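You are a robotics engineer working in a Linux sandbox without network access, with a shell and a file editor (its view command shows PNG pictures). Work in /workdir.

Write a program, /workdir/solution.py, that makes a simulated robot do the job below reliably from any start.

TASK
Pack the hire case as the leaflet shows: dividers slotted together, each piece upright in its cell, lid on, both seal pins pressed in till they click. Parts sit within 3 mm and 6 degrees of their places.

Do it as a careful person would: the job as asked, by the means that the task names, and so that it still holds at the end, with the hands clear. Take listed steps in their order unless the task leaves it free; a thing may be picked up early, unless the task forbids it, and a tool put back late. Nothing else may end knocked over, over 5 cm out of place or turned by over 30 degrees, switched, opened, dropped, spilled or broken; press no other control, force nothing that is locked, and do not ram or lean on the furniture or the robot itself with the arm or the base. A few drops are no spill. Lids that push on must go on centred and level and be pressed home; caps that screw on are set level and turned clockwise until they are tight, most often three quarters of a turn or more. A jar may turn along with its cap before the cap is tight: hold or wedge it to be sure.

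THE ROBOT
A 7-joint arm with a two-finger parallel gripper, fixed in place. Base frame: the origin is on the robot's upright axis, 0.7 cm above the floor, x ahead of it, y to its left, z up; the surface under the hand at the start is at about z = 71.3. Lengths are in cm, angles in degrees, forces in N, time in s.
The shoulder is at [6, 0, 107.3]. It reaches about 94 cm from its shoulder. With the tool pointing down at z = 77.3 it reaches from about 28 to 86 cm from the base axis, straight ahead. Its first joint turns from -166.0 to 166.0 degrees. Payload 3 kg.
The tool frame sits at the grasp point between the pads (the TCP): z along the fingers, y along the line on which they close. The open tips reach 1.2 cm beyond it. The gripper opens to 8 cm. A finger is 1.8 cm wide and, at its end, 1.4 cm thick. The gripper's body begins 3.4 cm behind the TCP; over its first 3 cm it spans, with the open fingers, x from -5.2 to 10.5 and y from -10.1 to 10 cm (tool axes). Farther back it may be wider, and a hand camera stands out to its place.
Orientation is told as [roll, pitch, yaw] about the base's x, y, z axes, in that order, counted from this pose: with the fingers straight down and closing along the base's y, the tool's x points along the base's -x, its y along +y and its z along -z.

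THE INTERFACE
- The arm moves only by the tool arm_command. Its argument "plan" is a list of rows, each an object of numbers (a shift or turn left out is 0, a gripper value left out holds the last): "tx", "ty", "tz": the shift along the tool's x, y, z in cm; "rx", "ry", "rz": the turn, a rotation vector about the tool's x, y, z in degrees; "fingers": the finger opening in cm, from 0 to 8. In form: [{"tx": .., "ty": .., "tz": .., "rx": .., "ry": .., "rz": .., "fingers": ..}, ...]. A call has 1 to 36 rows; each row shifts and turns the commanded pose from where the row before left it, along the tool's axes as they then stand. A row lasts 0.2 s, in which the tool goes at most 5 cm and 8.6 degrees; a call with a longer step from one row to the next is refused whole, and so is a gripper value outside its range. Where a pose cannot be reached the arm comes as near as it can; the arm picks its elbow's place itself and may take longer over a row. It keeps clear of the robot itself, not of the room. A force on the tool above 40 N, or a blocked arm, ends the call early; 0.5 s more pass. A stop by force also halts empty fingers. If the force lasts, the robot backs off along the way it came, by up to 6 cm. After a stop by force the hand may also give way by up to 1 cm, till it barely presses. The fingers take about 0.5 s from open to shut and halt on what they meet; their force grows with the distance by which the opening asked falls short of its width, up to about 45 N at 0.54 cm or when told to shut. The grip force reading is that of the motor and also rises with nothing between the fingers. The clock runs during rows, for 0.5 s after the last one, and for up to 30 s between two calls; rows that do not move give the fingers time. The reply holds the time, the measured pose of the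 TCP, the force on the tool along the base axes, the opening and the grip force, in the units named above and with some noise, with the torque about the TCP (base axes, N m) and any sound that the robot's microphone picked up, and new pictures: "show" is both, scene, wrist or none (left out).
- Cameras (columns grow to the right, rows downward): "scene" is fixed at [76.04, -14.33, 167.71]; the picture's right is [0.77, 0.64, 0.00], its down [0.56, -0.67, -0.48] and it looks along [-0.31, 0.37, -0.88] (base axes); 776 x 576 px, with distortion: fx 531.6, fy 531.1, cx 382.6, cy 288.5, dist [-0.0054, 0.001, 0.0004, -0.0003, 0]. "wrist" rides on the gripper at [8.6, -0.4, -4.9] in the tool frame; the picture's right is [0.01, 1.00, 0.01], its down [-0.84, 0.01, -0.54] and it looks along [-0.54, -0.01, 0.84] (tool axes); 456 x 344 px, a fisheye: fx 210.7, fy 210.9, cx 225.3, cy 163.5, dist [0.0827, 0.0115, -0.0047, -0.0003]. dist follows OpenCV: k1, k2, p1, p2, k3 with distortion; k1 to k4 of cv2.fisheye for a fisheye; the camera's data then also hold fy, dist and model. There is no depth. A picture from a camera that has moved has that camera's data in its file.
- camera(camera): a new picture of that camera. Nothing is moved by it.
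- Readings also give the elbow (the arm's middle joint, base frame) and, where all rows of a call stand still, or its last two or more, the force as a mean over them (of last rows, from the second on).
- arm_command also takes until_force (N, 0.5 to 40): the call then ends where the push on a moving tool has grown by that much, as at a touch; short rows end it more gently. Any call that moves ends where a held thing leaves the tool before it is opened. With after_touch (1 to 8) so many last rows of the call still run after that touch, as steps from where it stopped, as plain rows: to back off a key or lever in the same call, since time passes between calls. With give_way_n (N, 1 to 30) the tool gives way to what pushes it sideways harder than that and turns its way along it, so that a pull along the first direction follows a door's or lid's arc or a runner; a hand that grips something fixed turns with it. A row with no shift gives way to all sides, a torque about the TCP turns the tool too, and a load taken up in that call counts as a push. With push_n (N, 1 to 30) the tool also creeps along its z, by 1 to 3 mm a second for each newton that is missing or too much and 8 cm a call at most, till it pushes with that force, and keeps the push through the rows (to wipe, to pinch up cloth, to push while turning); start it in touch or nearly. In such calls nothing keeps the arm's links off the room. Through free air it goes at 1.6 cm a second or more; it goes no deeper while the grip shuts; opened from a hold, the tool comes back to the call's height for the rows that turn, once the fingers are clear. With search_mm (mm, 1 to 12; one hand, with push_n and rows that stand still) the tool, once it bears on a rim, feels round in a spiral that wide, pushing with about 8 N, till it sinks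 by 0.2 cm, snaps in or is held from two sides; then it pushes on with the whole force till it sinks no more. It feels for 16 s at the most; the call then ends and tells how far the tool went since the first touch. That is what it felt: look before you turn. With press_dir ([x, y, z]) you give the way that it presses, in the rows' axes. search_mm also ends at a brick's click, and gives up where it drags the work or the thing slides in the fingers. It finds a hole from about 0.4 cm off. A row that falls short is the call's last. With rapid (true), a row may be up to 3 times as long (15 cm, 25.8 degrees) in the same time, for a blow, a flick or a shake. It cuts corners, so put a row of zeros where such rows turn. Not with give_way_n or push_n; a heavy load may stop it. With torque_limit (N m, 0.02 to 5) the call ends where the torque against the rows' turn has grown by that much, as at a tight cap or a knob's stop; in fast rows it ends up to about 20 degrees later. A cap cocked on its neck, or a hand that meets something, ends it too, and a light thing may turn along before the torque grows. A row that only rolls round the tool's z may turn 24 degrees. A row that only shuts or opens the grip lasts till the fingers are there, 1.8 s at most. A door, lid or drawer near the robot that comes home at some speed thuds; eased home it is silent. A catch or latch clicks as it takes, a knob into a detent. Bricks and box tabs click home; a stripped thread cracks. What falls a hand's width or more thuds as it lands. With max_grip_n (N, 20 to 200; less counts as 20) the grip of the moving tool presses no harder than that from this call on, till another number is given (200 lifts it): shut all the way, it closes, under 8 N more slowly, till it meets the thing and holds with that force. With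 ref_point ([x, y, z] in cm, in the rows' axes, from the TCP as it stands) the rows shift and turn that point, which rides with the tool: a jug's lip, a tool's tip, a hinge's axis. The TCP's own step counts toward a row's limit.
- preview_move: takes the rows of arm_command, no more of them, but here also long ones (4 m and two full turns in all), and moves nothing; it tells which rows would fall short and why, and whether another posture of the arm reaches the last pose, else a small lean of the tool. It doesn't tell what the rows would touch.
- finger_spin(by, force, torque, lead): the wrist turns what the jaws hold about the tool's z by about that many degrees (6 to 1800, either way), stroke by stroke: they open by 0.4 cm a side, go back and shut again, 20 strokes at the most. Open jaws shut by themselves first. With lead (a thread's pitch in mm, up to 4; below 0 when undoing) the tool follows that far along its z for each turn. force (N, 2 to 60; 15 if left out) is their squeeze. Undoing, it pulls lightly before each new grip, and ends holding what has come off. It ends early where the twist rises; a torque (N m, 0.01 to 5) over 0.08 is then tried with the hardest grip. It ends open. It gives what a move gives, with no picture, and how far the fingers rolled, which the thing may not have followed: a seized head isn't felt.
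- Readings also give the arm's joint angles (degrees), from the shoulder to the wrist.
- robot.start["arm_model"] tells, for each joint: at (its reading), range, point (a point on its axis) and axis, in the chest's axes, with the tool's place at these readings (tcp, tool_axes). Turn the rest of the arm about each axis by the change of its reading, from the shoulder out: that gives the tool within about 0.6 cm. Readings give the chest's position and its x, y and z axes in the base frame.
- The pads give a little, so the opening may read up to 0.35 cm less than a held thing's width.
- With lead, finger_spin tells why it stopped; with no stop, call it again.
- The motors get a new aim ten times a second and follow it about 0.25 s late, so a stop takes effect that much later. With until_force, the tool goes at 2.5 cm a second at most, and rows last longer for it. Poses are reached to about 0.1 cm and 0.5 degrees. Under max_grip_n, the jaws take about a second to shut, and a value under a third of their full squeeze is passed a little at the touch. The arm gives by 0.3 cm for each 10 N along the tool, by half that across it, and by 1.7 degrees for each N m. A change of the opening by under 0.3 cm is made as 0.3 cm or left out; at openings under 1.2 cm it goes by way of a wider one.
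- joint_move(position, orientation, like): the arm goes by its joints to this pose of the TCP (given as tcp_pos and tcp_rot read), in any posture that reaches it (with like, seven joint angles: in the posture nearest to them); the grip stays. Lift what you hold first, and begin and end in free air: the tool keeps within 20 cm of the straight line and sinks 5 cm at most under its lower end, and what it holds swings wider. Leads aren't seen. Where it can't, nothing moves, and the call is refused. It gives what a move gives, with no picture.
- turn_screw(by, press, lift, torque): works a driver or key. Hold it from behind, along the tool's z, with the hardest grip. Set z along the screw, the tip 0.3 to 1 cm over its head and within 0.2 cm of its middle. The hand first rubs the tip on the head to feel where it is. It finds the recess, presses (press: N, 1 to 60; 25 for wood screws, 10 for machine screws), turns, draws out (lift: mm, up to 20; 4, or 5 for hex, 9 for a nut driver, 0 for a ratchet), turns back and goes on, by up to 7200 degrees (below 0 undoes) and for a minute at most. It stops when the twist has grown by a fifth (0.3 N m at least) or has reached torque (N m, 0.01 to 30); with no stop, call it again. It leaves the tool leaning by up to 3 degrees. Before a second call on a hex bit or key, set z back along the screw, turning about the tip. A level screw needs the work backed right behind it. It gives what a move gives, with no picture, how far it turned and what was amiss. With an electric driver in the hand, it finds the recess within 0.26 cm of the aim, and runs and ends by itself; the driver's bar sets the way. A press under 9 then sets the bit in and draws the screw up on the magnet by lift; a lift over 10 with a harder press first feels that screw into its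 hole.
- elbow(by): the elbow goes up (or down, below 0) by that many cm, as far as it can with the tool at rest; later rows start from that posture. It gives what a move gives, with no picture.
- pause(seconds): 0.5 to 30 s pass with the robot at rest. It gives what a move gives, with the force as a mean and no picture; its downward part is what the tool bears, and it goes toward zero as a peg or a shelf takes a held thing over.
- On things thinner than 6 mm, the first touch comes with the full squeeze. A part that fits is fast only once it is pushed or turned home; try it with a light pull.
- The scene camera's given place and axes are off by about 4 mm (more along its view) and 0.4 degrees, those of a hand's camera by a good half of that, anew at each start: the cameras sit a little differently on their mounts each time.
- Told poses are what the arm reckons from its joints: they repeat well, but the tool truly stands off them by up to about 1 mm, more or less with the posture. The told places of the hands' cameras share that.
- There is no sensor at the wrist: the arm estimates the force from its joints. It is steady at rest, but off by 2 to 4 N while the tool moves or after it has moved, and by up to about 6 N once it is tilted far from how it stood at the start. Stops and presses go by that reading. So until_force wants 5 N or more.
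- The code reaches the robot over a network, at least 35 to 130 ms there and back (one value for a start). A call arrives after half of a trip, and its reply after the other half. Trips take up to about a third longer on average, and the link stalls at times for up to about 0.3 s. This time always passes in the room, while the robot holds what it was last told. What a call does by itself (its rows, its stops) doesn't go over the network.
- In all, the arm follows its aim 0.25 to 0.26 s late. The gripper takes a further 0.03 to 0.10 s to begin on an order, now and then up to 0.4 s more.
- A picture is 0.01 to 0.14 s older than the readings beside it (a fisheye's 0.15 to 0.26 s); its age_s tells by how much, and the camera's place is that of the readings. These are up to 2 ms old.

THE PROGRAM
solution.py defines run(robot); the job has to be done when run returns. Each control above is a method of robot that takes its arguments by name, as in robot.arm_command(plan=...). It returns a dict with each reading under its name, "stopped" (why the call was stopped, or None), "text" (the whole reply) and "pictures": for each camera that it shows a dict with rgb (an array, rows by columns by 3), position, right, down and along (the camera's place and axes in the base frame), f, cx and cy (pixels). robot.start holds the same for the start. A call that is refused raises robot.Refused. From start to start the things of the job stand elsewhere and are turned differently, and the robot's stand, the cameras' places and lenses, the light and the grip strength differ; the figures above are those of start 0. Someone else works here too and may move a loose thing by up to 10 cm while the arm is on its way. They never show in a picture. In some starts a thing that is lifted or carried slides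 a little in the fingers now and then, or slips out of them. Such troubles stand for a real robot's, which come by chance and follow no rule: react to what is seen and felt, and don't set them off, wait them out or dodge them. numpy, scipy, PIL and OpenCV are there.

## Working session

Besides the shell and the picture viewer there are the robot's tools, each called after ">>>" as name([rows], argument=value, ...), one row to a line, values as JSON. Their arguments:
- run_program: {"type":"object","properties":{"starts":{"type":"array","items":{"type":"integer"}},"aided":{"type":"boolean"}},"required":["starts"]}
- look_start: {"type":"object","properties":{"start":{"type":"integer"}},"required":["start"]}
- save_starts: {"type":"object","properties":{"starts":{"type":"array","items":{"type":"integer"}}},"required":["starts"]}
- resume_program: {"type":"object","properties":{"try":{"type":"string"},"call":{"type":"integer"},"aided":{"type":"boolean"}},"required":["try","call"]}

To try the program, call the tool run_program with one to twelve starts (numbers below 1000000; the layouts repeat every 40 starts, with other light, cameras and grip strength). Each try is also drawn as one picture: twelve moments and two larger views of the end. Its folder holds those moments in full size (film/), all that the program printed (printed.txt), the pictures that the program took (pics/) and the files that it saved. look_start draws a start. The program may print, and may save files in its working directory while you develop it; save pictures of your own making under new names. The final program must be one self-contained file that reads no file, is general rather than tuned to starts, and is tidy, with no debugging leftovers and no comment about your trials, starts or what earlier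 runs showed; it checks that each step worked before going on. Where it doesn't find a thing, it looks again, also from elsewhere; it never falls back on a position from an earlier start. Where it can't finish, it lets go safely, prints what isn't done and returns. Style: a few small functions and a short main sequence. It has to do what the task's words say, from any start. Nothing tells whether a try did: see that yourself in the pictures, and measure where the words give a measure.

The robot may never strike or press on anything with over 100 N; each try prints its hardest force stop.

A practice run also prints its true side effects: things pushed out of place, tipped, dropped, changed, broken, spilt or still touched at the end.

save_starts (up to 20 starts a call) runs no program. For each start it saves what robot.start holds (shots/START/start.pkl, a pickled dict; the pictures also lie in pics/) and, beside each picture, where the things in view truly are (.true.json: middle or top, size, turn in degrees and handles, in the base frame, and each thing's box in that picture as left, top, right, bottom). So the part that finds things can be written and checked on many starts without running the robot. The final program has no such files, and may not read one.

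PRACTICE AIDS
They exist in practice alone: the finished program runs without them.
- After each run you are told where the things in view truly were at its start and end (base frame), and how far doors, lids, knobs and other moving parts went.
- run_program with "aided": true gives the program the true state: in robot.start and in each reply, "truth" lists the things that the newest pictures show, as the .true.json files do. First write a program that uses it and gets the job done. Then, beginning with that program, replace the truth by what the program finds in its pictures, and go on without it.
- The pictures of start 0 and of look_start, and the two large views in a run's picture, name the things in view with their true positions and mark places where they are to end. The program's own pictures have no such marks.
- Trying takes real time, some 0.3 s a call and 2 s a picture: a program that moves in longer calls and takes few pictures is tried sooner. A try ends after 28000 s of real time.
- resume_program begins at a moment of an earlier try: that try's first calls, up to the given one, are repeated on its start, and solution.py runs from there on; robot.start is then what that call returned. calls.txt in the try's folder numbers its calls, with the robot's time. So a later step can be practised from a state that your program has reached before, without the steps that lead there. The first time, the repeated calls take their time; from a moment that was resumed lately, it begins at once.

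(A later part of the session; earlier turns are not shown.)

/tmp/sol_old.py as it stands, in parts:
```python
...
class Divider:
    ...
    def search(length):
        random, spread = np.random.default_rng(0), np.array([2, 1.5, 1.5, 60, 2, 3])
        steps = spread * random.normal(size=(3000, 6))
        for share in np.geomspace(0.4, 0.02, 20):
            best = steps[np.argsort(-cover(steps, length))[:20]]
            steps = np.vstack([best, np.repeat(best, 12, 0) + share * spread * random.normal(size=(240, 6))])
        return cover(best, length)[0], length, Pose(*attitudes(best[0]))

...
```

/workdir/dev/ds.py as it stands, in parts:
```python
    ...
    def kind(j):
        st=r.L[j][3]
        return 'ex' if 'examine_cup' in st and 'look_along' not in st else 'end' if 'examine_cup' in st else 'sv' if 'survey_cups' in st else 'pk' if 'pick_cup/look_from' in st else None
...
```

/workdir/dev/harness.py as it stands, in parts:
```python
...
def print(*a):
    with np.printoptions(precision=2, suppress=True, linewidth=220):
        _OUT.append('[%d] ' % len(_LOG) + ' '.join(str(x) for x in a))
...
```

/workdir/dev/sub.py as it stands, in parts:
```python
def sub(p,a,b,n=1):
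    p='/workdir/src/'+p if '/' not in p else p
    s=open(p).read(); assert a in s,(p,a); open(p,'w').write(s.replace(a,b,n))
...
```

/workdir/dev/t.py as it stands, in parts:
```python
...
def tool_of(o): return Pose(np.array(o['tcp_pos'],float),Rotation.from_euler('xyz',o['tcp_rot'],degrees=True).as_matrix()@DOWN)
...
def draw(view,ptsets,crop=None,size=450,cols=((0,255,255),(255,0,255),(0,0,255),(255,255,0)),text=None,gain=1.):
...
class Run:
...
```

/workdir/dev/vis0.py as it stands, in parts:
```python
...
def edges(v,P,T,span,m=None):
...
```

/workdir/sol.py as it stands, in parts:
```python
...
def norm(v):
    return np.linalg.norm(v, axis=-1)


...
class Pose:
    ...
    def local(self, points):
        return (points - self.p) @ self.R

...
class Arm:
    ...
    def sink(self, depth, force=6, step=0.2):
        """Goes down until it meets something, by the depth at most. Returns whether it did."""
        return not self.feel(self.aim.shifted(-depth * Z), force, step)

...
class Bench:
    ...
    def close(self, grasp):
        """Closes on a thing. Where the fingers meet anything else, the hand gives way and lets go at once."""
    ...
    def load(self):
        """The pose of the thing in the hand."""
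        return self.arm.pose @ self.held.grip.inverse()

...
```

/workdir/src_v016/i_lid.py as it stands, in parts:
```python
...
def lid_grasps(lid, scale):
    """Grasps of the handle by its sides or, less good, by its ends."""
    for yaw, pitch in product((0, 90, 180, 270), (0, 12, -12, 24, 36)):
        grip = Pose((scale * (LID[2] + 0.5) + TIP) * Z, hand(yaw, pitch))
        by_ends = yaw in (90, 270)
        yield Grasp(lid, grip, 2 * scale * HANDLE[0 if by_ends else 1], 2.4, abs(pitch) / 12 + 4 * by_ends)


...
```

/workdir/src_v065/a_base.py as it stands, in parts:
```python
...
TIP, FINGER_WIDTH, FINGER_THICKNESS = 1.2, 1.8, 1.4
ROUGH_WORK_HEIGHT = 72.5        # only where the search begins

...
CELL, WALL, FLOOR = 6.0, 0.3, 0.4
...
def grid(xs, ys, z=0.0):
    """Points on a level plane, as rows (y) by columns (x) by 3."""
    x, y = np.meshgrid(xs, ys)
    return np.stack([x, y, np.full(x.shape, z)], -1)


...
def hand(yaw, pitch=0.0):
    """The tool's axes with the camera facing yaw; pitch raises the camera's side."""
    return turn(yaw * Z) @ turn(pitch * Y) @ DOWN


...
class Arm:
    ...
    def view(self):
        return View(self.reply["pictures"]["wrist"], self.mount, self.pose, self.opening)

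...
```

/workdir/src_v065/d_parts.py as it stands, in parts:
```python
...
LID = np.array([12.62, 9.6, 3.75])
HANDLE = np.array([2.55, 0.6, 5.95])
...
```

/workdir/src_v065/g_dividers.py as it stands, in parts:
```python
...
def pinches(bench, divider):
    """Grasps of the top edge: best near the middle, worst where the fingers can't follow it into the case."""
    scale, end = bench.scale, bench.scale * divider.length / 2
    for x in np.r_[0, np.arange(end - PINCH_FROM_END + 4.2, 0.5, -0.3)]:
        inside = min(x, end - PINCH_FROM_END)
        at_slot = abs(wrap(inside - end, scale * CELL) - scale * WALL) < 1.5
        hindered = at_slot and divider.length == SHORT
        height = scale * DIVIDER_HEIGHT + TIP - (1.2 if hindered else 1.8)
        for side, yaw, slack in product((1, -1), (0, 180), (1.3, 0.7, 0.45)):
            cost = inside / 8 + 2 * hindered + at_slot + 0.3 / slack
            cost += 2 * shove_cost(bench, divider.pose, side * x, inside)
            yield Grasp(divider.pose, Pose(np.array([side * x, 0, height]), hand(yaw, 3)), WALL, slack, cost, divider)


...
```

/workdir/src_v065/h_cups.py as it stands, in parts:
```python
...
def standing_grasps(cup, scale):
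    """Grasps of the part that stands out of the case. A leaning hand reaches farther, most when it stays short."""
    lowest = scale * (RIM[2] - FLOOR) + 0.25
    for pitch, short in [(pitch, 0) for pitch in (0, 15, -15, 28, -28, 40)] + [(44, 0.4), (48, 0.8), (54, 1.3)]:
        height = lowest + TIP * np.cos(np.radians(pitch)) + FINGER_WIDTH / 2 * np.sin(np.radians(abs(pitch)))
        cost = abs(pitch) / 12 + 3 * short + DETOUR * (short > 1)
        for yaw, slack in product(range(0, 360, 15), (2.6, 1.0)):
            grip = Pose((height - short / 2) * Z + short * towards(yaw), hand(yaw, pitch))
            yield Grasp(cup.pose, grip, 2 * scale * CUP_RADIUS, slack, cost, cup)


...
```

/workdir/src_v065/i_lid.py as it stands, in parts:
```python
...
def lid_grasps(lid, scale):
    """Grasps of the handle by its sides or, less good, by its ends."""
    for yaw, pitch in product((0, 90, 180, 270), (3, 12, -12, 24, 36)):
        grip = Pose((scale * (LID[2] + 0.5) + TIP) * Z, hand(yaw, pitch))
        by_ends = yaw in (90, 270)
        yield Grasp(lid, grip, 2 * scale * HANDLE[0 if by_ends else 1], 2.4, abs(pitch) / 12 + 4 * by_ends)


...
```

```bash
cd /workdir && cat > /tmp/s3.py <<'E'
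import pickle,numpy as np
np.set_printoptions(precision=2,suppress=True,linewidth=200)
R=[r for r in pickle.load(open('/tmp/pinch.pkl','rb')) if int(r['run'][:3])>=14 and r['tilt']<5 and abs(r['c'][1])<.6]
ev=lambda r:r['F']>0 or r['w']<=.255
for r in R:
    if ev(r): print(r['run'],r['name'],r['c'],'cz %.2f pitch %.0f roll %.1f dyaw %.1f dz %.2f'%(r['cz'],r['pitch'],r['roll'],r['dyaw'],r['dz']),r['w0'],r['w'],r['g'],r['F'])
def tab(name,f,edges):
    v=np.array([f(r) for r in R]); print(name,'  '.join('%.2f:%d/%d'%(a,sum(map(ev,S)),len(S)) for a,b in zip(edges,edges[1:]) if (S:=[r for r,x in zip(R,v) if a<=x<b])))
tab('cz',lambda r:r['cz'],[0,1.1,1.15,1.2,1.25,1.3,1.35,1.4,1.45,1.5,1.7,2.5])
tab('offset',lambda r:r['c'][1],[-1,-.13,-.1,-.07,-.04,0,.04,.07,.1,1])
tab('|x|',lambda r:abs(r['c'][0]),[0,.5,1.2,2,3,4,5,7,12])
tab('long',lambda r:r['name']=='long',[0,.5,2])
tab('w0',lambda r:r['w0'],[0,.85,1.2,2])
tab('pitch',lambda r:abs(r['pitch']),[0,1.5,5])
E
python3 /tmp/s3.py; sed -n 1,60p src/d_parts.py
```

```text
014_start0 shor [8.02 0.03 1.79] cz 1.80 pitch -0 roll 0.1 dyaw 0.4 dz 0.00 1.57 0.17 45.0 0
014_start4 shor [8.78 0.05 1.91] cz 1.91 pitch 0 roll 0.0 dyaw -0.3 dz 0.01 1.56 0.18 41.5 0
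015_start4 shor [ 8.77 -0.07  1.88] cz 1.85 pitch 0 roll -0.1 dyaw -0.2 dz 0.01 1.59 0.18 40.5 0
016_start10 shor [ 0.02 -0.05  1.49] cz 1.49 pitch 0 roll 0.0 dyaw -0.5 dz 0.01 1.01 0.23 29.3 0
017_start2 long [1.53 0.06 1.35] cz 1.34 pitch 0 roll -0.1 dyaw 0.1 dz 0.03 0.65 0.23 35.4 0
022_start17 long [-9.33 -0.    1.36] cz 1.39 pitch 0 roll -0.2 dyaw 0.2 dz 0.03 1.59 0.24 43.6 0
027_start1 shor [1.67 0.04 1.75] cz 1.75 pitch 0 roll 0.0 dyaw -0.6 dz 0.00 1.04 0.22 37.6 0
027_start2 shor [4.32 0.01 1.92] cz 1.91 pitch 0 roll 0.0 dyaw 0.2 dz 0.01 0.94 0.21 34.7 0
027_start2 shor [ 0.42 -0.2   2.3 ] cz 2.30 pitch -0 roll 0.3 dyaw -0.4 dz -0.01 1.62 0.21 34.7 0
030_start2 shor [ 4.27 -0.05  1.85] cz 1.87 pitch -0 roll 0.2 dyaw 0.3 dz 0.00 1.03 0.21 35.1 0
032_start51 long [ 1.58 -0.03  1.33] cz 1.32 pitch 0 roll -0.1 dyaw 0.0 dz 0.09 1.64 0.24 33.7 0
032_start54 long [ 1.61 -0.03  1.27] cz 1.27 pitch -0 roll -0.1 dyaw 0.1 dz 3.58 0.97 1.87 0.6 852
033_start69 shor [-4.48 -0.09  1.73] cz 1.97 pitch 3 roll 0.0 dyaw -0.1 dz 0.01 0.75 0.22 24.1 0
033_start77 shor [-0.03 -0.08  1.29] cz 1.29 pitch 3 roll -0.3 dyaw -0.6 dz 0.04 1.61 0.21 39.0 0
033_start94 shor [-0.12 -0.02  1.34] cz 1.34 pitch 3 roll 0.1 dyaw 0.0 dz 0.07 1.56 0.23 41.2 0
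036_start70 shor [-0.03 -0.14  1.42] cz 1.42 pitch 3 roll -0.1 dyaw -0.2 dz 0.61 0.97 0.21 32.2 42
040_start42 shor [ 4.12 -0.03  1.99] cz 1.76 pitch 3 roll 0.0 dyaw 0.1 dz 0.02 1.02 0.22 35.0 0
042_start108 shor [ 0.02 -0.08  1.31] cz 1.31 pitch 3 roll 0.0 dyaw -0.2 dz 0.02 1.01 0.36 0.0 40
042_start108 shor [ 1.52 -0.03  1.94] cz 1.85 pitch 3 roll 0.1 dyaw -0.5 dz -0.01 0.89 0.23 27.7 0
042_start109 shor [-4.41  0.05  1.72] cz 1.94 pitch 3 roll 0.0 dyaw 0.0 dz -0.02 0.75 0.23 32.1 0
042_start110 shor [-0.17  0.01  1.27] cz 1.28 pitch 3 roll -0.1 dyaw -0.1 dz 0.15 0.99 0.22 42.0 0
045_start82 shor [ 4.18 -0.08  2.03] cz 1.80 pitch 3 roll 0.1 dyaw 0.2 dz 0.00 0.96 0.21 35.4 0
045_start92 shor [-0.02 -0.11  1.32] cz 1.32 pitch 3 roll -0.2 dyaw 0.0 dz -0.03 1.59 0.38 0.1 40
046_start114 long [-1.89 -0.12  1.24] cz 1.34 pitch 3 roll -0.1 dyaw 0.0 dz 0.08 1.04 0.22 29.7 0
046_start82 shor [ 4.11 -0.04  2.07] cz 1.86 pitch 3 roll 0.0 dyaw 0.1 dz 0.01 1.04 0.21 34.9 0
051_start122 shor [ 4.25 -0.03  2.1 ] cz 1.87 pitch 3 roll 0.3 dyaw 0.2 dz 0.01 0.96 0.22 28.4 0
051_start127 shor [-6.69 -0.07  1.06] cz 1.42 pitch 3 roll 0.0 dyaw -0.4 dz 0.03 0.98 0.24 41.1 0
061_start29 shor [-4.42 -0.02  1.65] cz 1.89 pitch 3 roll 0.2 dyaw -0.2 dz 0.00 0.67 0.22 24.0 0
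062_start162 shor [ 4.18 -0.11  2.08] cz 1.84 pitch 3 roll 0.3 dyaw -0.2 dz 0.03 0.99 0.23 32.7 0
064_start162 shor [ 4.16 -0.05  2.06] cz 1.83 pitch 3 roll 0.0 dyaw 0.2 dz -0.02 0.97 0.23 33.1 0
065_start162 shor [ 4.16 -0.08  2.06] cz 1.84 pitch 3 roll -0.1 dyaw 0.0 dz 0.01 0.99 0.23 32.8 0
066_start166 shor [-0.1  -0.1   1.41] cz 1.41 pitch 3 roll 0.1 dyaw 0.2 dz 0.07 1.63 0.24 26.5 129
066_start166 shor [-0.2  -0.01  1.46] cz 1.47 pitch 3 roll -0.0 dyaw -0.3 dz 0.01 1.58 0.24 25.9 0
066_start172 shor [ 0.01 -0.09  1.48] cz 1.48 pitch 3 roll -0.1 dyaw -0.2 dz 0.01 1.59 0.24 29.2 0
cz 0.00:0/30  1.10:0/33  1.15:0/107  1.20:0/193  1.25:3/263  1.30:6/201  1.35:1/97  1.40:3/29  1.45:3/11  1.70:18/18
offset -1.00:2/79  -0.13:3/105  -0.10:8/152  -0.07:4/173  -0.04:10/228  0.00:4/155  0.04:3/49  0.07:0/33  0.10:0/16
|x| 0.00:11/446  0.50:0/17  1.20:6/295  2.00:0/9  3.00:0/9  4.00:12/40  5.00:1/75  7.00:4/99
long 0.00:29/582  0.50:5/408
w0 0.00:4/246  0.85:18/295  1.20:12/449
pitch 0.00:12/320  1.50:22/668


# ---------------------------------------------------------------- finding dividers, lid and pins

LONG, SHORT, DIVIDER_HEIGHT = 23.4, 17.4, 3.85
CLIP_X, CLIP_HEIGHT = 7.0, 1.3
LID = np.array([12.62, 9.6, 3.75])
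HANDLE = np.array([2.55, 0.6, 5.95])
TAB_THICKNESS, TAB_HOLE_RADIUS = 0.6, 0.5
HEAD_RADIUS, HEAD_HEIGHT, SHANK_RADIUS, SHANK_LENGTH = 1.03, 1.55, 0.39, 2.3


@dataclass(eq=False)
class Divider:
    length: float
    pose: Pose          # at the middle of its lower edge, with x along it
    fallen: bool = False


def divider_model(length, scale):
    x, z = scale * length / 2, scale * DIVIDER_HEIGHT
    top = edges_along([[-x, 0, z], [x, 0, z]], 0.5)
    ends = both_ends(edges_along([[x, -0.06, z], [x, 0.06, z]], 0.04))
    return lambda view, pose: [(top, stripe(TAN, WALL)), (ends, more(TAN))]


def divider_solid(length, scale):
    return scale * box_corners((-length / 2, length / 2), (-WALL / 2, WALL / 2), (0, DIVIDER_HEIGHT))


def face_points(length, scale, count=89):
    """Points spread evenly over a divider's face."""
    share = (np.arange(count) + 0.5) / count
    return scale * np.c_[length * (share - 0.5), 0 * share, DIVIDER_HEIGHT * (share * count * 0.618 % 1)]


def brownness(view):
    """1 where the picture shows the dividers' board, -1 where it shows something else, 0 where it can't tell."""
    warmth = np.log(np.exp(view.colour) - 6) @ np.float32([1, -0.8, -0.2])
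    warmth -= np.percentile(warmth[view.clear > 0], 60)
    return np.clip((warmth - 0.18) / 0.08, -1, 1) * (warmth < 0.9) * view.clear


def shows_board(views, divider, scale):
    """Whether the views show board all along a divider's face."""
    quarters = divider.pose(face_points(divider.length, scale, 144)).reshape(4, -1, 3)
    seen = np.hstack([sample(brownness(view), view.project(quarters)) for view in views])
    return np.all(np.sum(seen > 0.3, 1) > 0.76 * np.maximum(np.sum(np.abs(seen) > 0.3, 1), 36))


def streaks(view, points):
    """A plan view of thin, bright, brown lines."""
    tan, pixels = view.colour @ TAN, view.project(points)
    dimmed = np.minimum(tan, np.percentile(tan[view.clear > 0], 30) + cv2.blur(brownness(view), (3, 3)) + 1)
    image = cv2.GaussianBlur(sample(cv2.blur(dimmed, (3, 3)), pixels), (0, 0), 0.6)
    return np.ma.array(np.tanh(thin_lines(image) / 0.35), mask=~view.shows(pixels))


def best_line(points, area):
    """The level line with the most points on it, as a pose."""
```

```bash
cd /workdir; cat > dev/close_stats.py <<'E'
exec(open('/workdir/dev/t.py').read())
import re
rows=[]
for p in sorted(glob.glob('/workdir/runs/*/log.pkl')):
    try: L=pickle.load(open(p,'rb'))
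    except Exception: continue
    if not isinstance(L[0],tuple) or len(L[0])<4 or int(p.split('/')[-2][:3])<14: continue
    for i,(n,a,o,st) in enumerate(L):
        if n!='arm_command' or 'close_on' not in st: continue
        b=L[i-1][2]
        if 'tcp_pos' not in b: continue
        what='divider' if 'divider' in st.split('close')[0].split('/')[-3]+st and 'slide_lid' not in st else 'lid' if 'lid' in st else 'pin' if 'pin' in st else 'cup'
        tool=tool_of(b); T=b.get('truth') or []
        t=min(T,key=lambda t:norm(tool.local(np.array(t['centre']))*[.1 if what=='divider' else 1,1,1]),default=None)
        m=re.search(r'limit at (\d+) N',o['stopped'] or '')
        rows.append(dict(run=p.split('/')[-2],i=i,what=what,t=t,tool=tool.p,R=tool.R,F=int(m.group(1)) if m else 0,dz=o['tcp_pos'][2]-b['tcp_pos'][2],w=o['width'],g=o['grasp_force'],st=st,dfz=o['ft_force'][2]-b['ft_force'][2]))
pickle.dump(rows,open('/tmp/close.pkl','wb')); print(len(rows))
print([r['t'] for r in rows if r['what']=='divider'][5]); print([r['t'] for r in rows if r['what']=='lid'][5])
E
python3 dev/close_stats.py; cat src/j_pins.py
```

```text
# ---------------------------------------------------------------- step 5: the pins

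TAB_TOP = LUG[2] + TAB_THICKNESS
PIN_SPOTS = ((-8, -17), (14, -17), (-30, -17), (-8, 10), (16, 8), (36, 6), (36, -17), (-30, 6))


def slant_grasp(pin, scale, slack=3.0):
    """The grasp of a lying pin with the hand leaning over its head, so that it can be stood on its tip."""
    return Grasp(pin, side_grip(0.6, 1.1, 0, 50), 2 * scale * HEAD_RADIUS, slack, 0, pin)


def moving_grasps(pin, scale):
    """Grasps of a lying pin, at its head from all sides or across its shank, centred on what is between the pads."""
    points = pin(np.vstack(pin_solids(scale) + [ring(SHANK_RADIUS, z, 8) for z in np.arange(-2, 0, 0.3)]))
    holds = [(0.6, aside, 2) for aside in range(0, 360, 15)] + [(-1.3, aside, 4) for aside in (0, 180)]
    for (along, aside, penalty), pitch in product(holds, range(-24, 45, 4)):
        spot, yaw = pin([0, 0, along]), heading(pin.R[:, 2]) + aside
        x, y, _ = Pose(spot, turn(yaw * Z)).local(points).T
        low, high = np.percentile(y[np.abs(x) < FINGER_WIDTH / 2 + 0.2], [0, 100])
        middle = spot + (low + high) / 2 * towards(yaw + 90)
        pose = Pose(middle + min(0.5 + abs(pitch) / 150, 0.7) * Z, hand(yaw, pitch))
        cost = penalty + abs(wrap(aside, 90)) / 20 + abs(wrap(aside, 180)) / 60 + abs(pitch) / 20
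        for slack, rise in ((1.6, 0), (0.8, 0), (1.6, 0.45)):
            yield Grasp(pin, pin.inverse() @ pose.shifted(rise * Z), high - low, slack, cost + 4 * rise, pin)


def tipping_grasps(pin, scale):
    """Grasps of a pin that stands on its head. Their frame lies flat once the pin is sure to fall on its side."""
    tilted = Pose(0.45 * X, turn(-20 * Y))
    holds = [(side_grip(0.3, -0.1, 0, -45), HEAD_RADIUS, 2), (side_grip(0.2, -2.3, 180, 76), SHANK_RADIUS, 3)]
    for yaw, (grip, radius, cost) in product(range(0, 360, 15), holds):
        frame = pin.nudged([0, 0, 0, 0, 0, yaw]) @ tilted.inverse()
        yield Grasp(frame, tilted @ grip, 2 * scale * radius, 1.6, cost, pin)


def pin_grasps(bench, pin):
    if lean(pin) > 150:
        return list(tipping_grasps(pin, bench.scale))
    lies_flat = abs(lean(pin) - 90) < 2 and not -1.2 < past_mat(pin.p, bench.mat, bench.scale) < 4.5
    slanting = [slant_grasp(pin, bench.scale, slack) for slack in (3.0, 1.6) if lies_flat]
    return slanting + list(moving_grasps(pin, bench.scale))


def examine_pin(bench, head):
    """The pose of the pin whose head is near the point, from two close views, or None."""
    views = [bench.look_at(head, 18, yaw, 14) for yaw in (-20, 100)]
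    spots = red_spots(views, head + grid(*[np.arange(-4, 4, 0.2)] * 2))
    if not len(spots):
        return None
    head = min(spots, key=lambda spot: norm(spot - head))
    fit = fit_pin(views, bench.ground(head), abs(past_mat(head, bench.mat, bench.scale)) < 3, bench.scale)
    print("pin", bench.case.local(fit.pose.p), round(wrap(heading(fit.pose.R[:, 2]) - bench.case.yaw)), round(lean(fit.pose)), round(fit.support, 2))  #D
    return fit.pose if fit.support > 0.58 else None


def pin_hints(bench):
    """Red spots on the table, first where pins were last, and on top of the lid."""
    around = grid(*[np.arange(-17, 17, 0.25)] * 2)
    for spot in [pin.p for pin in bench.pins] + [bench.at(x, y, 1).p for x, y in PIN_SPOTS]:
        spots = red_spots([bench.look_at(spot, 26)], spot + around)
        x, y, z = bench.case.local(spots).T
        yield from spots[(outside(x, y, bench.scale * LUG) > 0.5) | (z > RIM[2])][:4]
    if bench.lid:
        top = bench.lid([0, 0, bench.scale * LID[2] + 1])
        spots = red_spots([bench.look_at(top, 26)], top + around)
        yield from spots[outside(*bench.lid.local(spots).T[:2], bench.scale * LID) < 0][:4]


def survey_pins(bench, count):
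    """Looks round until it has found that many loose pins."""
    pins = []
    for head in pin_hints(bench):
        if all(norm(head - pin.p) > 2.5 for pin in pins) and (pin := examine_pin(bench, head)):
            pins.append(pin)
        if len(pins) == count:
            break
    bench.pins = pins


def pick_pin(bench, grasp):
    """Closes on a pin after a look whether it is still there."""
    pin = grasp.thing
    view = bench.look_from(within_reach(grasp.pose.shifted(8 * Z)), fingers=grasp.opening)
    fit = refine([view], pin, pin_model(bench.scale), (0.3, 0.3) if lean(pin) > 150 else (0, 0.3, 0.3, 5), (5, 3, 2))
    print("  grasp", grasp.grip.p, polar(grasp.pose).round(), round(grasp.width, 1), grasp.slack, round(grasp.cost, 1), "relook", pin.local(fit.pose.p), round(fit.support, 2))  #D
    if fit.support < 0.4:
        raise Trouble("the pin has moved")
    bench.take(replace(grasp, frame=fit.pose @ pin.inverse() @ grasp.frame))
    bench.pins = [other for other in bench.pins if other is not pin]
    bench.draw_in(SHANK_LENGTH)


def secure_pins(bench):
    """Moves the pins that a jolt may roll off the mat's edge, and those that the packed case would shut off."""
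    level = lying(bench.scale * Z, 0)
    for pin in list(bench.pins):
        if abs(past_mat(pin([0, 0, 0.5]), bench.mat, bench.scale)) < 0.7 or bench.case.local(pin.p)[1] > RIM[1]:
            survey_store(bench)
            with suppress(Trouble):
                pick_pin(bench, bench.choose(moving_grasps(pin, bench.scale), 0.6, -0.5))
                bench.pins.append(bench.put_aside([slant_grasp(level, bench.scale), replace(bench.held, frame=level)]))
            bench.let_go()


def take_pin(bench, count):
    """Gets one of that many pins into the slanting hand, first laying it elsewhere where there is no room for that."""
    for _ in range(5):
        survey_pins(bench, count)
        if not bench.pins:
            raise Trouble("no loose pin is to be seen")
        grasp = bench.choose([grasp for pin in bench.pins for grasp in pin_grasps(bench, pin)], 0.6, -0.5)
        pick_pin(bench, grasp)
        if grasp.cost == 0:
            return bench.lift()
        laid = bench.put_aside([slant_grasp(lying(bench.scale * Z, 0), bench.scale)])
        bench.pins, count = [laid], 1
    raise Trouble("the pin doesn't stay where it is laid")


def track_lid(bench):
    """Updates the closed case's pose where its lid shows that it has moved."""
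    place = bench.at(0, 0, LEDGE[2])
    views = [bench.look_at(bench.case([0, 0, 6]), distance, yaw) for distance, yaw in ((22, 90), (26, 0))]
    guesses = [place, find_lid(views, place.p, bench.scale).pose]
    fit = best_fit(views, guesses, lid_model(bench.scale), LID_DOUBT, (5, 3, 2))
    print("  lid at", place.local(fit.pose.p), round(wrap(fit.pose.yaw - place.yaw, 180), 2), round(fit.support, 2))  #D
    if fit.support < 0.45:
        raise Trouble("the closed case isn't to be seen")
    shift, yaw = flat(place.local(fit.pose.p)), wrap(fit.pose.yaw - place.yaw, 180)
    if norm(shift) > 0.16 or abs(yaw) > 0.6:
        bench.case, bench.lid = bench.case.nudged([*shift, 0, 0, yaw]), fit.pose


def bring_pin(bench, side):
    """Stands a pin in the hole of a tab, with the hand leaning away from the case."""
    track_lid(bench)
    take_pin(bench, 2 if side < 0 else 1)
    seats = [(bench.at(side * HOLE_X, 0, TAB_TOP + 1, 90 - 90 * side + by), abs(by) / 30) for by in range(-60, 61, 15)]
    put = bench.choose([replace(bench.held, frame=seat, slack=0, cost=cost) for seat, cost in seats], 0.3)
    bench.go(put.pose.shifted(8 * Z))
    if not bench.seat(put.frame, 0.45):
        raise Trouble("the pin doesn't go into its hole")
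    bench.release(2)


def straighten_pin(bench, pin, seat):
    """Takes a cocked pin by its head, eases it and brings the head over the hole."""
    grip = min((Pose(HEAD_HEIGHT * 0.8 * Z, hand(yaw)) for yaw in (0, 180)), key=lambda grip: strain(pin @ grip))
    grasp = Grasp(pin, grip, 2 * bench.scale * HEAD_RADIUS, 2.0)
    bench.go(grasp.pose.shifted(5 * Z), fingers=grasp.opening)
    bench.take(grasp)
    bench.arm.feel(bench.arm.aim.shifted(flat(seat.p - pin.p) + 0.3 * Z), 12, 0.15)
    bench.arm.sink(1.0, 12, 0.15)
    print("  straightened", seat.local(bench.load().p), bench.arm.reply.get("heard"))  #D
    bench.release(grasp.slack)


def pin_is_in(bench, side):
    """Looks whether a pin stands in the tab, and presses it home."""
    for jammed in (False, True, True):
        seat = bench.at(side * HOLE_X, 0, TAB_TOP, 90 - 90 * side)
        views = [bench.look_along(seat.nudged([0, 0, 0, 0, 0, 180 - aside * side]), 16, 25)
                 for aside in (20, -50)[:1 + jammed]]
        guesses = [seat.shifted(z * Z) for z in (0, 0.7, 1.4)]
        fit = best_fit(views, guesses, head_model(bench.scale), (0.2, 0.2, 0.4), (5, 3, 2))
        print("  seen", seat.local(fit.pose.p), round(fit.support, 2))  #D
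        if fit.support < 0.5:
            return False
        if jammed:
            straighten_pin(bench, fit.pose, seat)
        left, sound = bench.press(seat.shifted(bench.scale * HEAD_HEIGHT * Z), max(seat.local(fit.pose.p)[2], 0.8), 30)
        if "snap" in sound or "click" in sound or left < 0.15:
            return left > -0.6
        track_lid(bench)
    raise Trouble("the pin doesn't click home")


def seal_case(bench):
    for side in (-1, 1):
        persist(bench, bring_pin, pin_is_in, side)Traceback (most recent call last):
  File "/workdir/dev/close_stats.py", line 12, in <module>
    what='divider' if 'divider' in st.split('close')[0].split('/')[-3]+st and 'slide_lid' not in st else 'lid' if 'lid' in st else 'pin' if 'pin' in st else 'cup'
                                   ~~~~~~~~~~~~~~~~~~~~~~~~~~~~~~~^^^^
IndexError: list index out of range
```

```bash
cd /workdir && sed -i "s/'divider' in st.split('close')\[0\].split('\/')\[-3\]+st and/'divider' in st and/" dev/close_stats.py && python3 dev/close_stats.py
```

```text
4458
{'name': 'long divider', 'centre': [18.7, 63.7, 74.4], 'size': [22.8, 0.3, 3.8], 'yaw': 136.0, 'tilt': 0, 'foot_top_z': [72.5, 76.3]}
{'name': 'votive glass', 'centre': [44.0, 42.9, 75.4], 'size': [4.8, 4.8, 6.0], 'yaw': 90.0, 'tilt': 0, 'foot_top_z': [72.4, 78.4]}
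```

```bash
cd /workdir && cat > /tmp/s4.py <<'E'
import pickle,numpy as np
A=pickle.load(open('/tmp/close.pkl','rb'))
def edge(r):
    t=r['t']; return (t['foot_top_z'][1]+t['centre'][2]+t['size'][2]/2+t['foot_top_z'][0]+t['size'][2])/3-r['tool'][2]
def tab(R,edges,sink):
    for a,b in zip(edges,edges[1:]):
        S=[r for r in R if a<=edge(r)<b]
        if S:
            d=np.array([sink(r) for r in S]); dz=np.array([r['dz'] for r in S])
            print('  edge %.2f..%.2f n=%3d stops %s  sink p5/50/95 %s  dz>.04: %d max %.2f'%(a,b,len(S),[r['F'] for r in S if r['F']],np.percentile(d,[5,50,95]).round(2),(dz>.04).sum(),dz.max()))
D=[r for r in A if r['what']=='divider' and r['t'] and 'divider' in r['t']['name'] and r['t']['tilt']<3 and (r['w']<.45 or r['F'])]
print('dividers'); tab(D,[-1,-.1,.2,.4,.5,.55,.6,.65,.7,.75,.8,.9,1.2,4],lambda r:.3-r['w'])
for r in D:
    if r['F'] or r['w']<.255 and edge(r)>.3: print('   ',r['run'],round(edge(r),2),r['F'],r['w'],round(r['dz'],2))
C=[r for r in A if r['what']=='cup' and r['t'] and r['t']['tilt']<2 and r['R'][2,2]<-.995 and r['w']>4]
print('cups'); tab(C,[-1,0,.2,.3,.4,.5,.6,.7,.8,2],lambda r:r['t']['size'][0]-r['w'])
for w in ('lid','pin','cup'): print(w,sum(r['what']==w for r in A),[(r['run'],r['F']) for r in A if r['what']==w and r['F']])
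L=[r for r in A if r['what']=='lid']; print(np.histogram([r['w'] for r in L],np.arange(1,1.32,.02))[0], np.percentile([r['dz'] for r in L],[1,5,50,95,99]))
E
python3 /tmp/s4.py
```

```text
dividers
  edge -1.00..-0.10 n=  1 stops []  sink p5/50/95 [0.09 0.09 0.09]  dz>.04: 0 max -0.01
  edge -0.10..0.20 n= 17 stops []  sink p5/50/95 [0.07 0.08 0.12]  dz>.04: 0 max 0.03
  edge 0.40..0.50 n=  4 stops [42]  sink p5/50/95 [0.01 0.01 0.08]  dz>.04: 1 max 0.61
  edge 0.50..0.55 n= 33 stops []  sink p5/50/95 [-0.    0.01  0.06]  dz>.04: 1 max 0.04
  edge 0.55..0.60 n=127 stops [40, 129]  sink p5/50/95 [0.   0.01 0.03]  dz>.04: 6 max 0.08
  edge 0.60..0.65 n=297 stops [852]  sink p5/50/95 [-0.    0.01  0.03]  dz>.04: 8 max 3.58
  edge 0.65..0.70 n=328 stops [40]  sink p5/50/95 [-0.01  0.01  0.03]  dz>.04: 13 max 0.09
  edge 0.70..0.75 n=129 stops []  sink p5/50/95 [0.   0.01 0.03]  dz>.04: 9 max 0.11
  edge 0.75..0.80 n= 19 stops []  sink p5/50/95 [-0.01  0.01  0.02]  dz>.04: 0 max 0.04
  edge 0.80..0.90 n=  9 stops []  sink p5/50/95 [-0.01  0.01  0.03]  dz>.04: 0 max 0.02
  edge 0.90..1.20 n= 13 stops []  sink p5/50/95 [-0.    0.01  0.02]  dz>.04: 0 max 0.02
  edge 1.20..4.00 n=  8 stops []  sink p5/50/95 [0.   0.01 0.03]  dz>.04: 0 max 0.01
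    016_start10 0.51 0 0.23 0.01
    017_start2 0.56 0 0.23 0.03
    022_start17 0.59 0 0.24 0.03
    032_start51 0.68 0 0.24 0.09
    032_start54 0.63 852 1.87 3.58
    033_start77 0.53 0 0.21 0.04
    033_start94 0.56 0 0.23 0.07
    036_start70 0.5 42 0.21 0.61
    042_start108 0.59 40 0.36 0.02
    042_start110 0.64 0 0.22 0.15
    045_start92 0.66 40 0.38 -0.03
    046_start114 0.58 0 0.22 0.08
    051_start127 0.53 0 0.24 0.03
    066_start166 0.59 129 0.24 0.07
    066_start166 0.53 0 0.24 0.01
    066_start172 0.5 0 0.24 0.01
cups
  edge -1.00..0.00 n= 12 stops []  sink p5/50/95 [0.08 0.34 0.47]  dz>.04: 1 max 0.11
  edge 0.00..0.20 n=314 stops []  sink p5/50/95 [0.07 0.23 0.45]  dz>.04: 2 max 0.04
  edge 0.20..0.30 n=297 stops []  sink p5/50/95 [0.09 0.22 0.45]  dz>.04: 6 max 0.14
  edge 0.30..0.40 n=351 stops []  sink p5/50/95 [0.08 0.18 0.43]  dz>.04: 9 max 0.08
  edge 0.40..0.50 n=334 stops []  sink p5/50/95 [0.08 0.2  0.45]  dz>.04: 10 max 0.11
  edge 0.50..0.60 n=389 stops []  sink p5/50/95 [0.04 0.21 0.41]  dz>.04: 14 max 0.12
  edge 0.60..0.70 n=173 stops [40]  sink p5/50/95 [0.02 0.14 0.38]  dz>.04: 4 max 0.09
  edge 0.70..0.80 n= 45 stops []  sink p5/50/95 [0.03 0.16 0.44]  dz>.04: 4 max 0.07
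  edge 0.80..2.00 n= 13 stops []  sink p5/50/95 [0.1  0.17 0.47]  dz>.04: 0 max 0.04
lid 148 [('045_start120', 40)]
pin 539 []
cup 2632 [('015_start19', 40)]
[ 0  0  0  0  0  0  0  0  0  0  0  0  0  1 30 18] [-0.0559 -0.0265  0.01    0.05    0.08  ]
```

```bash
cd /workdir && cat > /tmp/s5.py <<'E'
import pickle,numpy as np,re
A=pickle.load(open('/tmp/close.pkl','rb'))
def edge(r):
    t=r['t']; return (t['foot_top_z'][1]+t['centre'][2]+t['size'][2]/2+t['foot_top_z'][0]+t['size'][2])/3-r['tool'][2]
for r in A:
    if r['what']=='divider' and r['t'] and 'divider' in r['t']['name'] and r['t']['tilt']<3 and r['w']<.255 and int(r['run'][:3])>=27:
        out=[l.strip()[:70] for l in open('/workdir/runs/%s/out.txt'%r['run']) if (m:=re.match(r'\[(\d+)\]',l)) and r['i']<int(m.group(1))<r['i']+22 and re.search('down|seen|TROUB|caught',l)]
        print(r['run'],round(edge(r),1),' | '.join(re.sub(r'\s+',' ',o) for o in out[:3])[:190])
L=[r for r in A if r['what']=='lid']; h,e=np.histogram([r['w'] for r in L],np.arange(.8,1.7,.04)); print(dict(zip(e.round(2).tolist(),h.tolist())))
E
python3 /tmp/s5.py
```

```text
027_start1 0.1 [149] down [-0.02 -0. -0.05] [ 0.1 -0. -0.03] 0.22 | [153] seen [ 0.05 -0.01 0.02] [ 0. -0.09 0. ] 1.0
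027_start2 -0.0 [204] down [-0.01 0.02 -0.01] [-0.1 0. -0.07] 0.21 | [208] seen [ 0.03 -0.02 -0.03] [-0. -0.05 0.01] 1.0
027_start2 -0.4 [549] caught [ 0.26 -0.03 3.39] | [550] down [ 0.29 -0.04 3.39] [-0.3 0.31 -0.07] 0.21 | [552] down [ 0.36 -0.07 3.37] [ 0.1 0.21 -0.07] 0.21
030_start2 0.0 [140] down [ 0.05 0.01 -0. ] [ 0.1 0.1 -0.13] 0.21 | [144] seen [ 0.07 0.13 -0.04] [-0. -0.15 0. ] 1.0
032_start51 0.7 [101] down [ 0.01 0.05 -0. ] [ 0. 0.1 -0.05] 0.24 | [105] seen [ 0. 0.05 -0.04] [0. 0.07 0.03] 0.96
033_start69 -0.0 [187] down [ 0.09 -0.04 -0.01] [0.2 0. 0.01] 0.22 | [191] seen [ 0.06 0.01 -0.02] [-0. -0.09 -0.37] 1.0
033_start77 0.5 [151] down [0.02 0.03 0.01] [ 0.1 0.1 -0.21] 0.21 | [155] seen [ 0.05 -0.06 -0.03] [ 0. -0.13 0.01] 1.0
033_start94 0.6 [183] caught [0.18 0.1 3.55] | [185] down [0. 0.05 0.02] [-0.1 0.5 -0.18] 0.21 | [189] seen [ 0.06 0. -0.08] [ 0. -0.03 0.21] 1.0
036_start70 0.5 [106] TROUBLE stopped in row 4: the force on the tool passed its limit | [109] down [-0.02 -0.08 2.07] [-0.3 -0.3 -0.19] 0.21 | [114] seen [ 0.02 -0.3 1.04] [-0.03 2.37 -0.68] 0.18
040_start42 0.1 [127] down [-0.05 -0.02 -0.02] [0.1 0.1 0.35] 0.22 | [131] seen [ 0.05 0.13 -0.04] [0. 0.08 0.05] 1.0
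042_start108 0.0 [209] down [ 0.07 -0.05 -0.01] [-0.1 0.1 -0.09] 0.23 | [213] seen [ 0.04 0.02 -0.01] [ 0. -0.11 -0.12] 1.0
042_start109 0.0 [170] down [0.02 0.08 0.17] [ 0.1 0.6 -0.13] 0.2 | [174] seen [ 0.06 -0.12 -0.1 ] [ 0. -0.13 -0.18] 1.0
042_start110 0.6 [119] down [-0.02 -0.09 -0.03] [-0.2 0.1 -0.15] 0.22 | [123] seen [ 0.03 0.07 -0.07] [ 0. -0. -0.02] 1.0
045_start82 0.1 [140] down [ 0.03 -0.11 -0.01] [-0.1 0. -0.13] 0.21 | [144] seen [ 0.03 0.1 -0.02] [-0. -0.1 0.01] 1.0
046_start114 0.6 [53] down [ 0.16 0.07 -0.03] [ 0.2 -0.1 0.02] 0.22 | [57] seen [-0.03 -0.04 -0.03] [ 0. -0.24 0.25] 0.95
046_start82 0.0 [140] down [ 0.05 -0.06 0. ] [-0. -0.1 -0.07] 0.21 | [144] seen [ 0.03 0.05 -0.04] [-0. -0.12 -0.01] 1.0
051_start122 0.0 [140] down [-0.07 -0.02 -0.03] [-0.1 0. -0.25] 0.22 | [144] seen [ 0.06 0.01 -0.01] [ 0. 0.22 -0.14] 1.0
051_start127 0.5 [140] down [-0.02 0.05 -0. ] [ 0.1 -0. -0.09] 0.22 | [144] seen [ 0.05 -0.03 -0.01] [0. 0.01 0.03] 1.0
061_start29 0.1 [179] down [ 0.15 0.02 -0.02] [0.1 0. 0.06] 0.22 | [183] seen [ 0.05 -0.01 -0.01] [-0. -0.1 -0.19] 1.0
062_start162 0.1 [143] down [ 0.11 -0.03 0.05] [ 0.1 -0.5 -0.04] 0.21 | [147] seen [-0.05 0.06 -0.05] [0. 0.07 0.16] 1.0
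064_start162 0.1 [140] down [ 0.04 -0.02 -0.01] [ 0.2 0.2 -0.22] 0.23 | [144] seen [-0. -0.02 0.02] [ 0. -0.02 -0.17] 1.0
065_start162 0.1 [140] down [ 0.03 0.01 -0. ] [0.1 0.1 0.06] 0.23 | [144] seen [ 0.03 -0.01 -0.07] [ 0. -0.11 0.08] 1.0
066_start166 0.6 [103] TROUBLE the fingers missed | [106] seen [ 0.04 -0. 1.02] [0. 2.3 0. ] 0.14
066_start166 0.5 [172] down [-0.04 0. -0.02] [-0.1 0.1 -0.22] 0.24 | [176] seen [ 0.06 -0.01 -0.01] [ 0. -0.15 -0.04] 1.0
066_start172 0.5 [169] down [-0.03 0. -0.03] [0.1 0.2 0. ] 0.24 | [173] seen [ 0.07 -0.02 -0.07] [-0. -0.12 0.3 ] 1.0
{0.8: 0, 0.84: 0, 0.88: 0, 0.92: 0, 0.96: 0, 1.0: 0, 1.04: 0, 1.08: 0, 1.12: 0, 1.16: 0, 1.2: 0, 1.24: 1, 1.28: 48, 1.32: 44, 1.36: 53, 1.4: 2, 1.44: 0, 1.48: 0, 1.52: 0, 1.56: 0, 1.6: 0, 1.64: 0}
```

```bash
cd /workdir && grep -n "pin\|grasp \[\|aside\|TROUBLE\|pressed\|drawn" runs/066_start164/out.txt | grep -v "glass\|pot\|divider" | cut -c1-190 | head -50
```

```text
3:[22] pin [ 10.8  -23.88   0.38] -165 90 0.79
4:[25] pin [ 17.19 -20.69   0.86] -175 89 0.33
5:[27] pin [24.29 -6.49  0.98] 46 90 0.3
6:[31] pin [ 5.42 19.    0.92] -46 180 0.53
7:[34] pin [ 4.8  18.8   0.38] 23 90 0.63
48:[233]   drawn in [-6.42 -1.96  0.6 ]
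52:[250]   drawn in [-0.69  0.72  0.6 ]
56:[267]   drawn in [ 0.62 -3.55  0.6 ]
69:[326]   drawn in [-5.6   1.62  0.6 ]
73:[343]   drawn in [-0.05 -1.41  0.6 ]
79:[371]   drawn in [-5.65  0.21  0.6 ]
100:[464] pin [ 10.1  -23.98   0.37] -167 90 0.74
101:[467] pin [ 4.65 18.88  0.37] 22 90 0.52
102:[475] pin [ 4.62 18.71  0.37] 22 90 0.73
103:[477]   grasp [ 0.5   0.   -0.37] [38. 41. 73. 23.  0. -0.] 3.7 1.6 3.5 relook [0.   0.07 0.17] 0.49
104:[481]   drawn in [0.2  5.65 0.6 ]
105:[485]   aside [ 31.54 -15.66   0.97] [17. 56. 74. -1.  0.  0.]
107:[496] pin [ 31.62 -15.65   0.97] 149 90 0.92
108:[498]   grasp [0.6 0.  1.1] [ 18.  56.  74.  87. -50.   3.] 2.0 3.0 0 relook [ 0.   -0.04 -0.05] 0.92
111:[514]   pressed [-0.   -0.11 -0.05] snap
113:[523] pin [ 4.54 18.68  0.37] 24 90 0.56
114:[526] pin [ 4.49 18.74  0.37] 19 90 0.54
115:[528] pin [17.58 26.12  0.37] 106 90 0.19
116:[532] TROUBLE no loose pin is to be seen
119:[542] pin [ 4.53 18.75  0.37] 22 90 0.59
120:[542] TROUBLE the hand has no room
123:[549] pin [ 4.58 18.78  0.37] 22 90 0.56
124:[557] pin [ 4.52 18.73  0.37] 21 90 0.57
125:[560] pin [ 4.57 18.75  0.37] 21 90 0.56
126:[562] pin [17.64 26.07  0.37] 107 90 0.19
127:[566] TROUBLE no loose pin is to be seen
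130:[576] pin [ 4.53 18.74  0.37] 21 90 0.59
131:[576] TROUBLE the hand has no room
134:[583] pin [ 4.54 18.71  0.37] 21 90 0.52
135:[591] pin [ 4.53 18.73  0.37] 21 90 0.6
136:[591] TROUBLE the hand has no room
139:[598] pin [ 4.54 18.73  0.37] 21 90 0.58
140:[606] pin [ 5.12 18.93  0.91] -47 180 0.58
141:[609] pin [ 4.6  18.69  0.37] 24 90 0.54
142:[611] pin [17.68 26.09  0.37] 106 90 0.19
143:[615] TROUBLE no loose pin is to be seen
146:[625] pin [ 4.56 18.71  0.37] 25 90 0.64
147:[625] TROUBLE the hand has no room
149:[627] Stopped because the hand has no room. Not done: seal pins.
```

```bash
cd /workdir && cat > /tmp/e2.py <<'E'
exec(open('/workdir/dev/sub.py').read())
sub('a_base.py','''ROUGH_WORK_HEIGHT =''','''PAD_DEPTH = 1.35                # a top edge that goes no farther between the fingers stays on their soft pads
ROUGH_WORK_HEIGHT =''')
sub('g_dividers.py','(1.2 if hindered else 1.8)','(1.2 if hindered else PAD_DEPTH)')
sub('g_dividers.py','hand(yaw, 3)), WALL','hand(yaw)), WALL')
sub('i_lid.py','(3, 12, -12, 24, 36)','(0, 12, -12, 24, 36)')
sub('i_lid.py','(scale * (LID[2] + 0.5) + TIP) * Z','(scale * HANDLE[2] + TIP - PAD_DEPTH) * Z')
sub('h_cups.py','''        cost = abs(pitch) / 12 + 3 * short''','''        height = max(height, scale * cup.kind.height + TIP - PAD_DEPTH)
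        cost = abs(pitch) / 12 + 3 * short''')
E
python3 /tmp/e2.py; dev/mk.sh dev/harness.py; sed -n '/^def pin_solids/,$p' src/d_parts.py; cat > /tmp/v1.py <<'E'
exec(open('/workdir/dev/td.py').read())
r=Run('066_start164'); c=r.case([4.8,18.8,.4])
ims=[draw(r.view(i),[[c]],crop=c+grid([-5,5],[-5,5]).reshape(-1,3),size=330,text=i) for i in (32,33,540,541)]
big=[draw(r.view(i),[[c]],size=660,text=i) for i in (31,539)]
cv2.imwrite('/tmp/a.png',np.vstack([np.hstack(ims),np.hstack(big)]))
E
rm -f /tmp/a.png; python3 /tmp/v1.py; head -14 runs/066_start164/out.txt | cut -c1-200
```

```text
def pin_solids(scale):
    """The pin's frame lies under its head, with z away from its tip."""
    head = [ring(HEAD_RADIUS), ring(HEAD_RADIUS, HEAD_HEIGHT - 0.24), ring(HEAD_RADIUS - 0.24, HEAD_HEIGHT)]
    shank = [ring(SHANK_RADIUS), ring(SHANK_RADIUS, 0.28 - SHANK_LENGTH), ring(0.2, -SHANK_LENGTH)]
    return [scale * np.vstack(head), scale * np.vstack(shank)]


def pin_model(scale):
    return lambda view, pose: [(silhouette(view, pose, pin_solids(scale), 0.2), more(RED))]


def head_model(scale):
    return lambda view, pose: [(silhouette(view, pose, pin_solids(scale)[:1], 0.2), more(RED))]


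def red_spots(views, points):
    """The points of a level grid at which the pictures agree on something red, reddest first."""
    def redness(colours, shown):
        return np.clip(colours @ RED - np.median(colours[shown] @ RED) - 0.15, 0, 0.6)

    image = cv2.GaussianBlur(plan_view(views, points, redness), (0, 0), 1.2)
    peaks = (image == ndimage.maximum_filter(image, 7)) & (image > 0.15)
    return points[peaks][np.argsort(-image[peaks])]


def fit_pin(views, below, uneven, scale):
    """The best fit of a pin with its head over the point. It lies, sloping on uneven ground, or stands on its head."""
    model = pin_model(scale)
    guesses = [lying(below + scale * Z - 0.6 * towards(yaw), yaw) for yaw in range(0, 360, 30)]
    fits = [best_fit(views, guesses, model, (0.15 * uneven, 0.6, 0.6, 20, 10 * uneven), (6, 4, 2)),
            refine(views, Pose(below + scale * HEAD_HEIGHT * Z, turn(180 * X)), model, (0.6, 0.6), (6, 4, 2))]
    return max(fits, key=lambda fit: fit.support)
[9] case [46.31 49.79 72.57] 0.9803357444023413 0.8357740585774058 [ 0.16  0.08 -0.04 -0.09  0.11 -0.18]
[19] cups [('vo', 17.6, -19.2, 0, 0.66), ('vo', 24.6, -8.2, 0, 0.64), ('vo', 33.7, 13.2, 13, 0.61), ('vo', 42.5, 0.6, 0, 0.52), ('sa', 9.7, -14.6, 0, 0.65), ('sa', 20.6, 3.7, 0, 0.63), ('sa', 25.4, -1
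[22] pin [ 10.8  -23.88   0.38] -165 90 0.79
[25] pin [ 17.19 -20.69   0.86] -175 89 0.33
[27] pin [24.29 -6.49  0.98] 46 90 0.3
[31] pin [ 5.42 19.    0.92] -46 180 0.53
[34] pin [ 4.8  18.8   0.38] 23 90 0.63
[36] lid [-31.67   8.09  -0.2 ] -87 1.0 0.7
[41] store [-31.67   8.09  -0.2 ] [(23.4, -29.9, -12.3, 0.0), (23.4, -29.6, -8.9, 0.0), (17.4, -28.9, -14.7, 0.0), (17.4, -29.6, -16.5, 0.0), (17.4, -29.6, -19.0, 0.0)] 5
[45] floor 0.027629421607983318 [0.1, -0.7, 0.8]
[46] case [46.31 49.77 72.6 ] 0.9736684146605307 0.8466898954703833 [ 0.18  0.03  0.14 -0.14  0.07 -0.25] mat [-2.87 -4.39  0.  ] leaflet [ 1.27 20.42 -0.63]
[48] lid [-31.68   8.13  -0.17] -87 0.8 0.78
[53] store [-31.68   8.13  -0.17] [(23.4, -29.9, -12.3, 0.0), (23.4, -29.6, -8.9, 0.0), (17.4, -28.8, -14.7, 0.0), (17.4, -29.6, -16.4, 0.0), (17.4, -29.6, -19.0, 0.0)] 5
[56] divider 23.4 grasp [-1.64  0.    3.15] 1.6 relook [-0.01 -0.02  0.  ] 0.98
```

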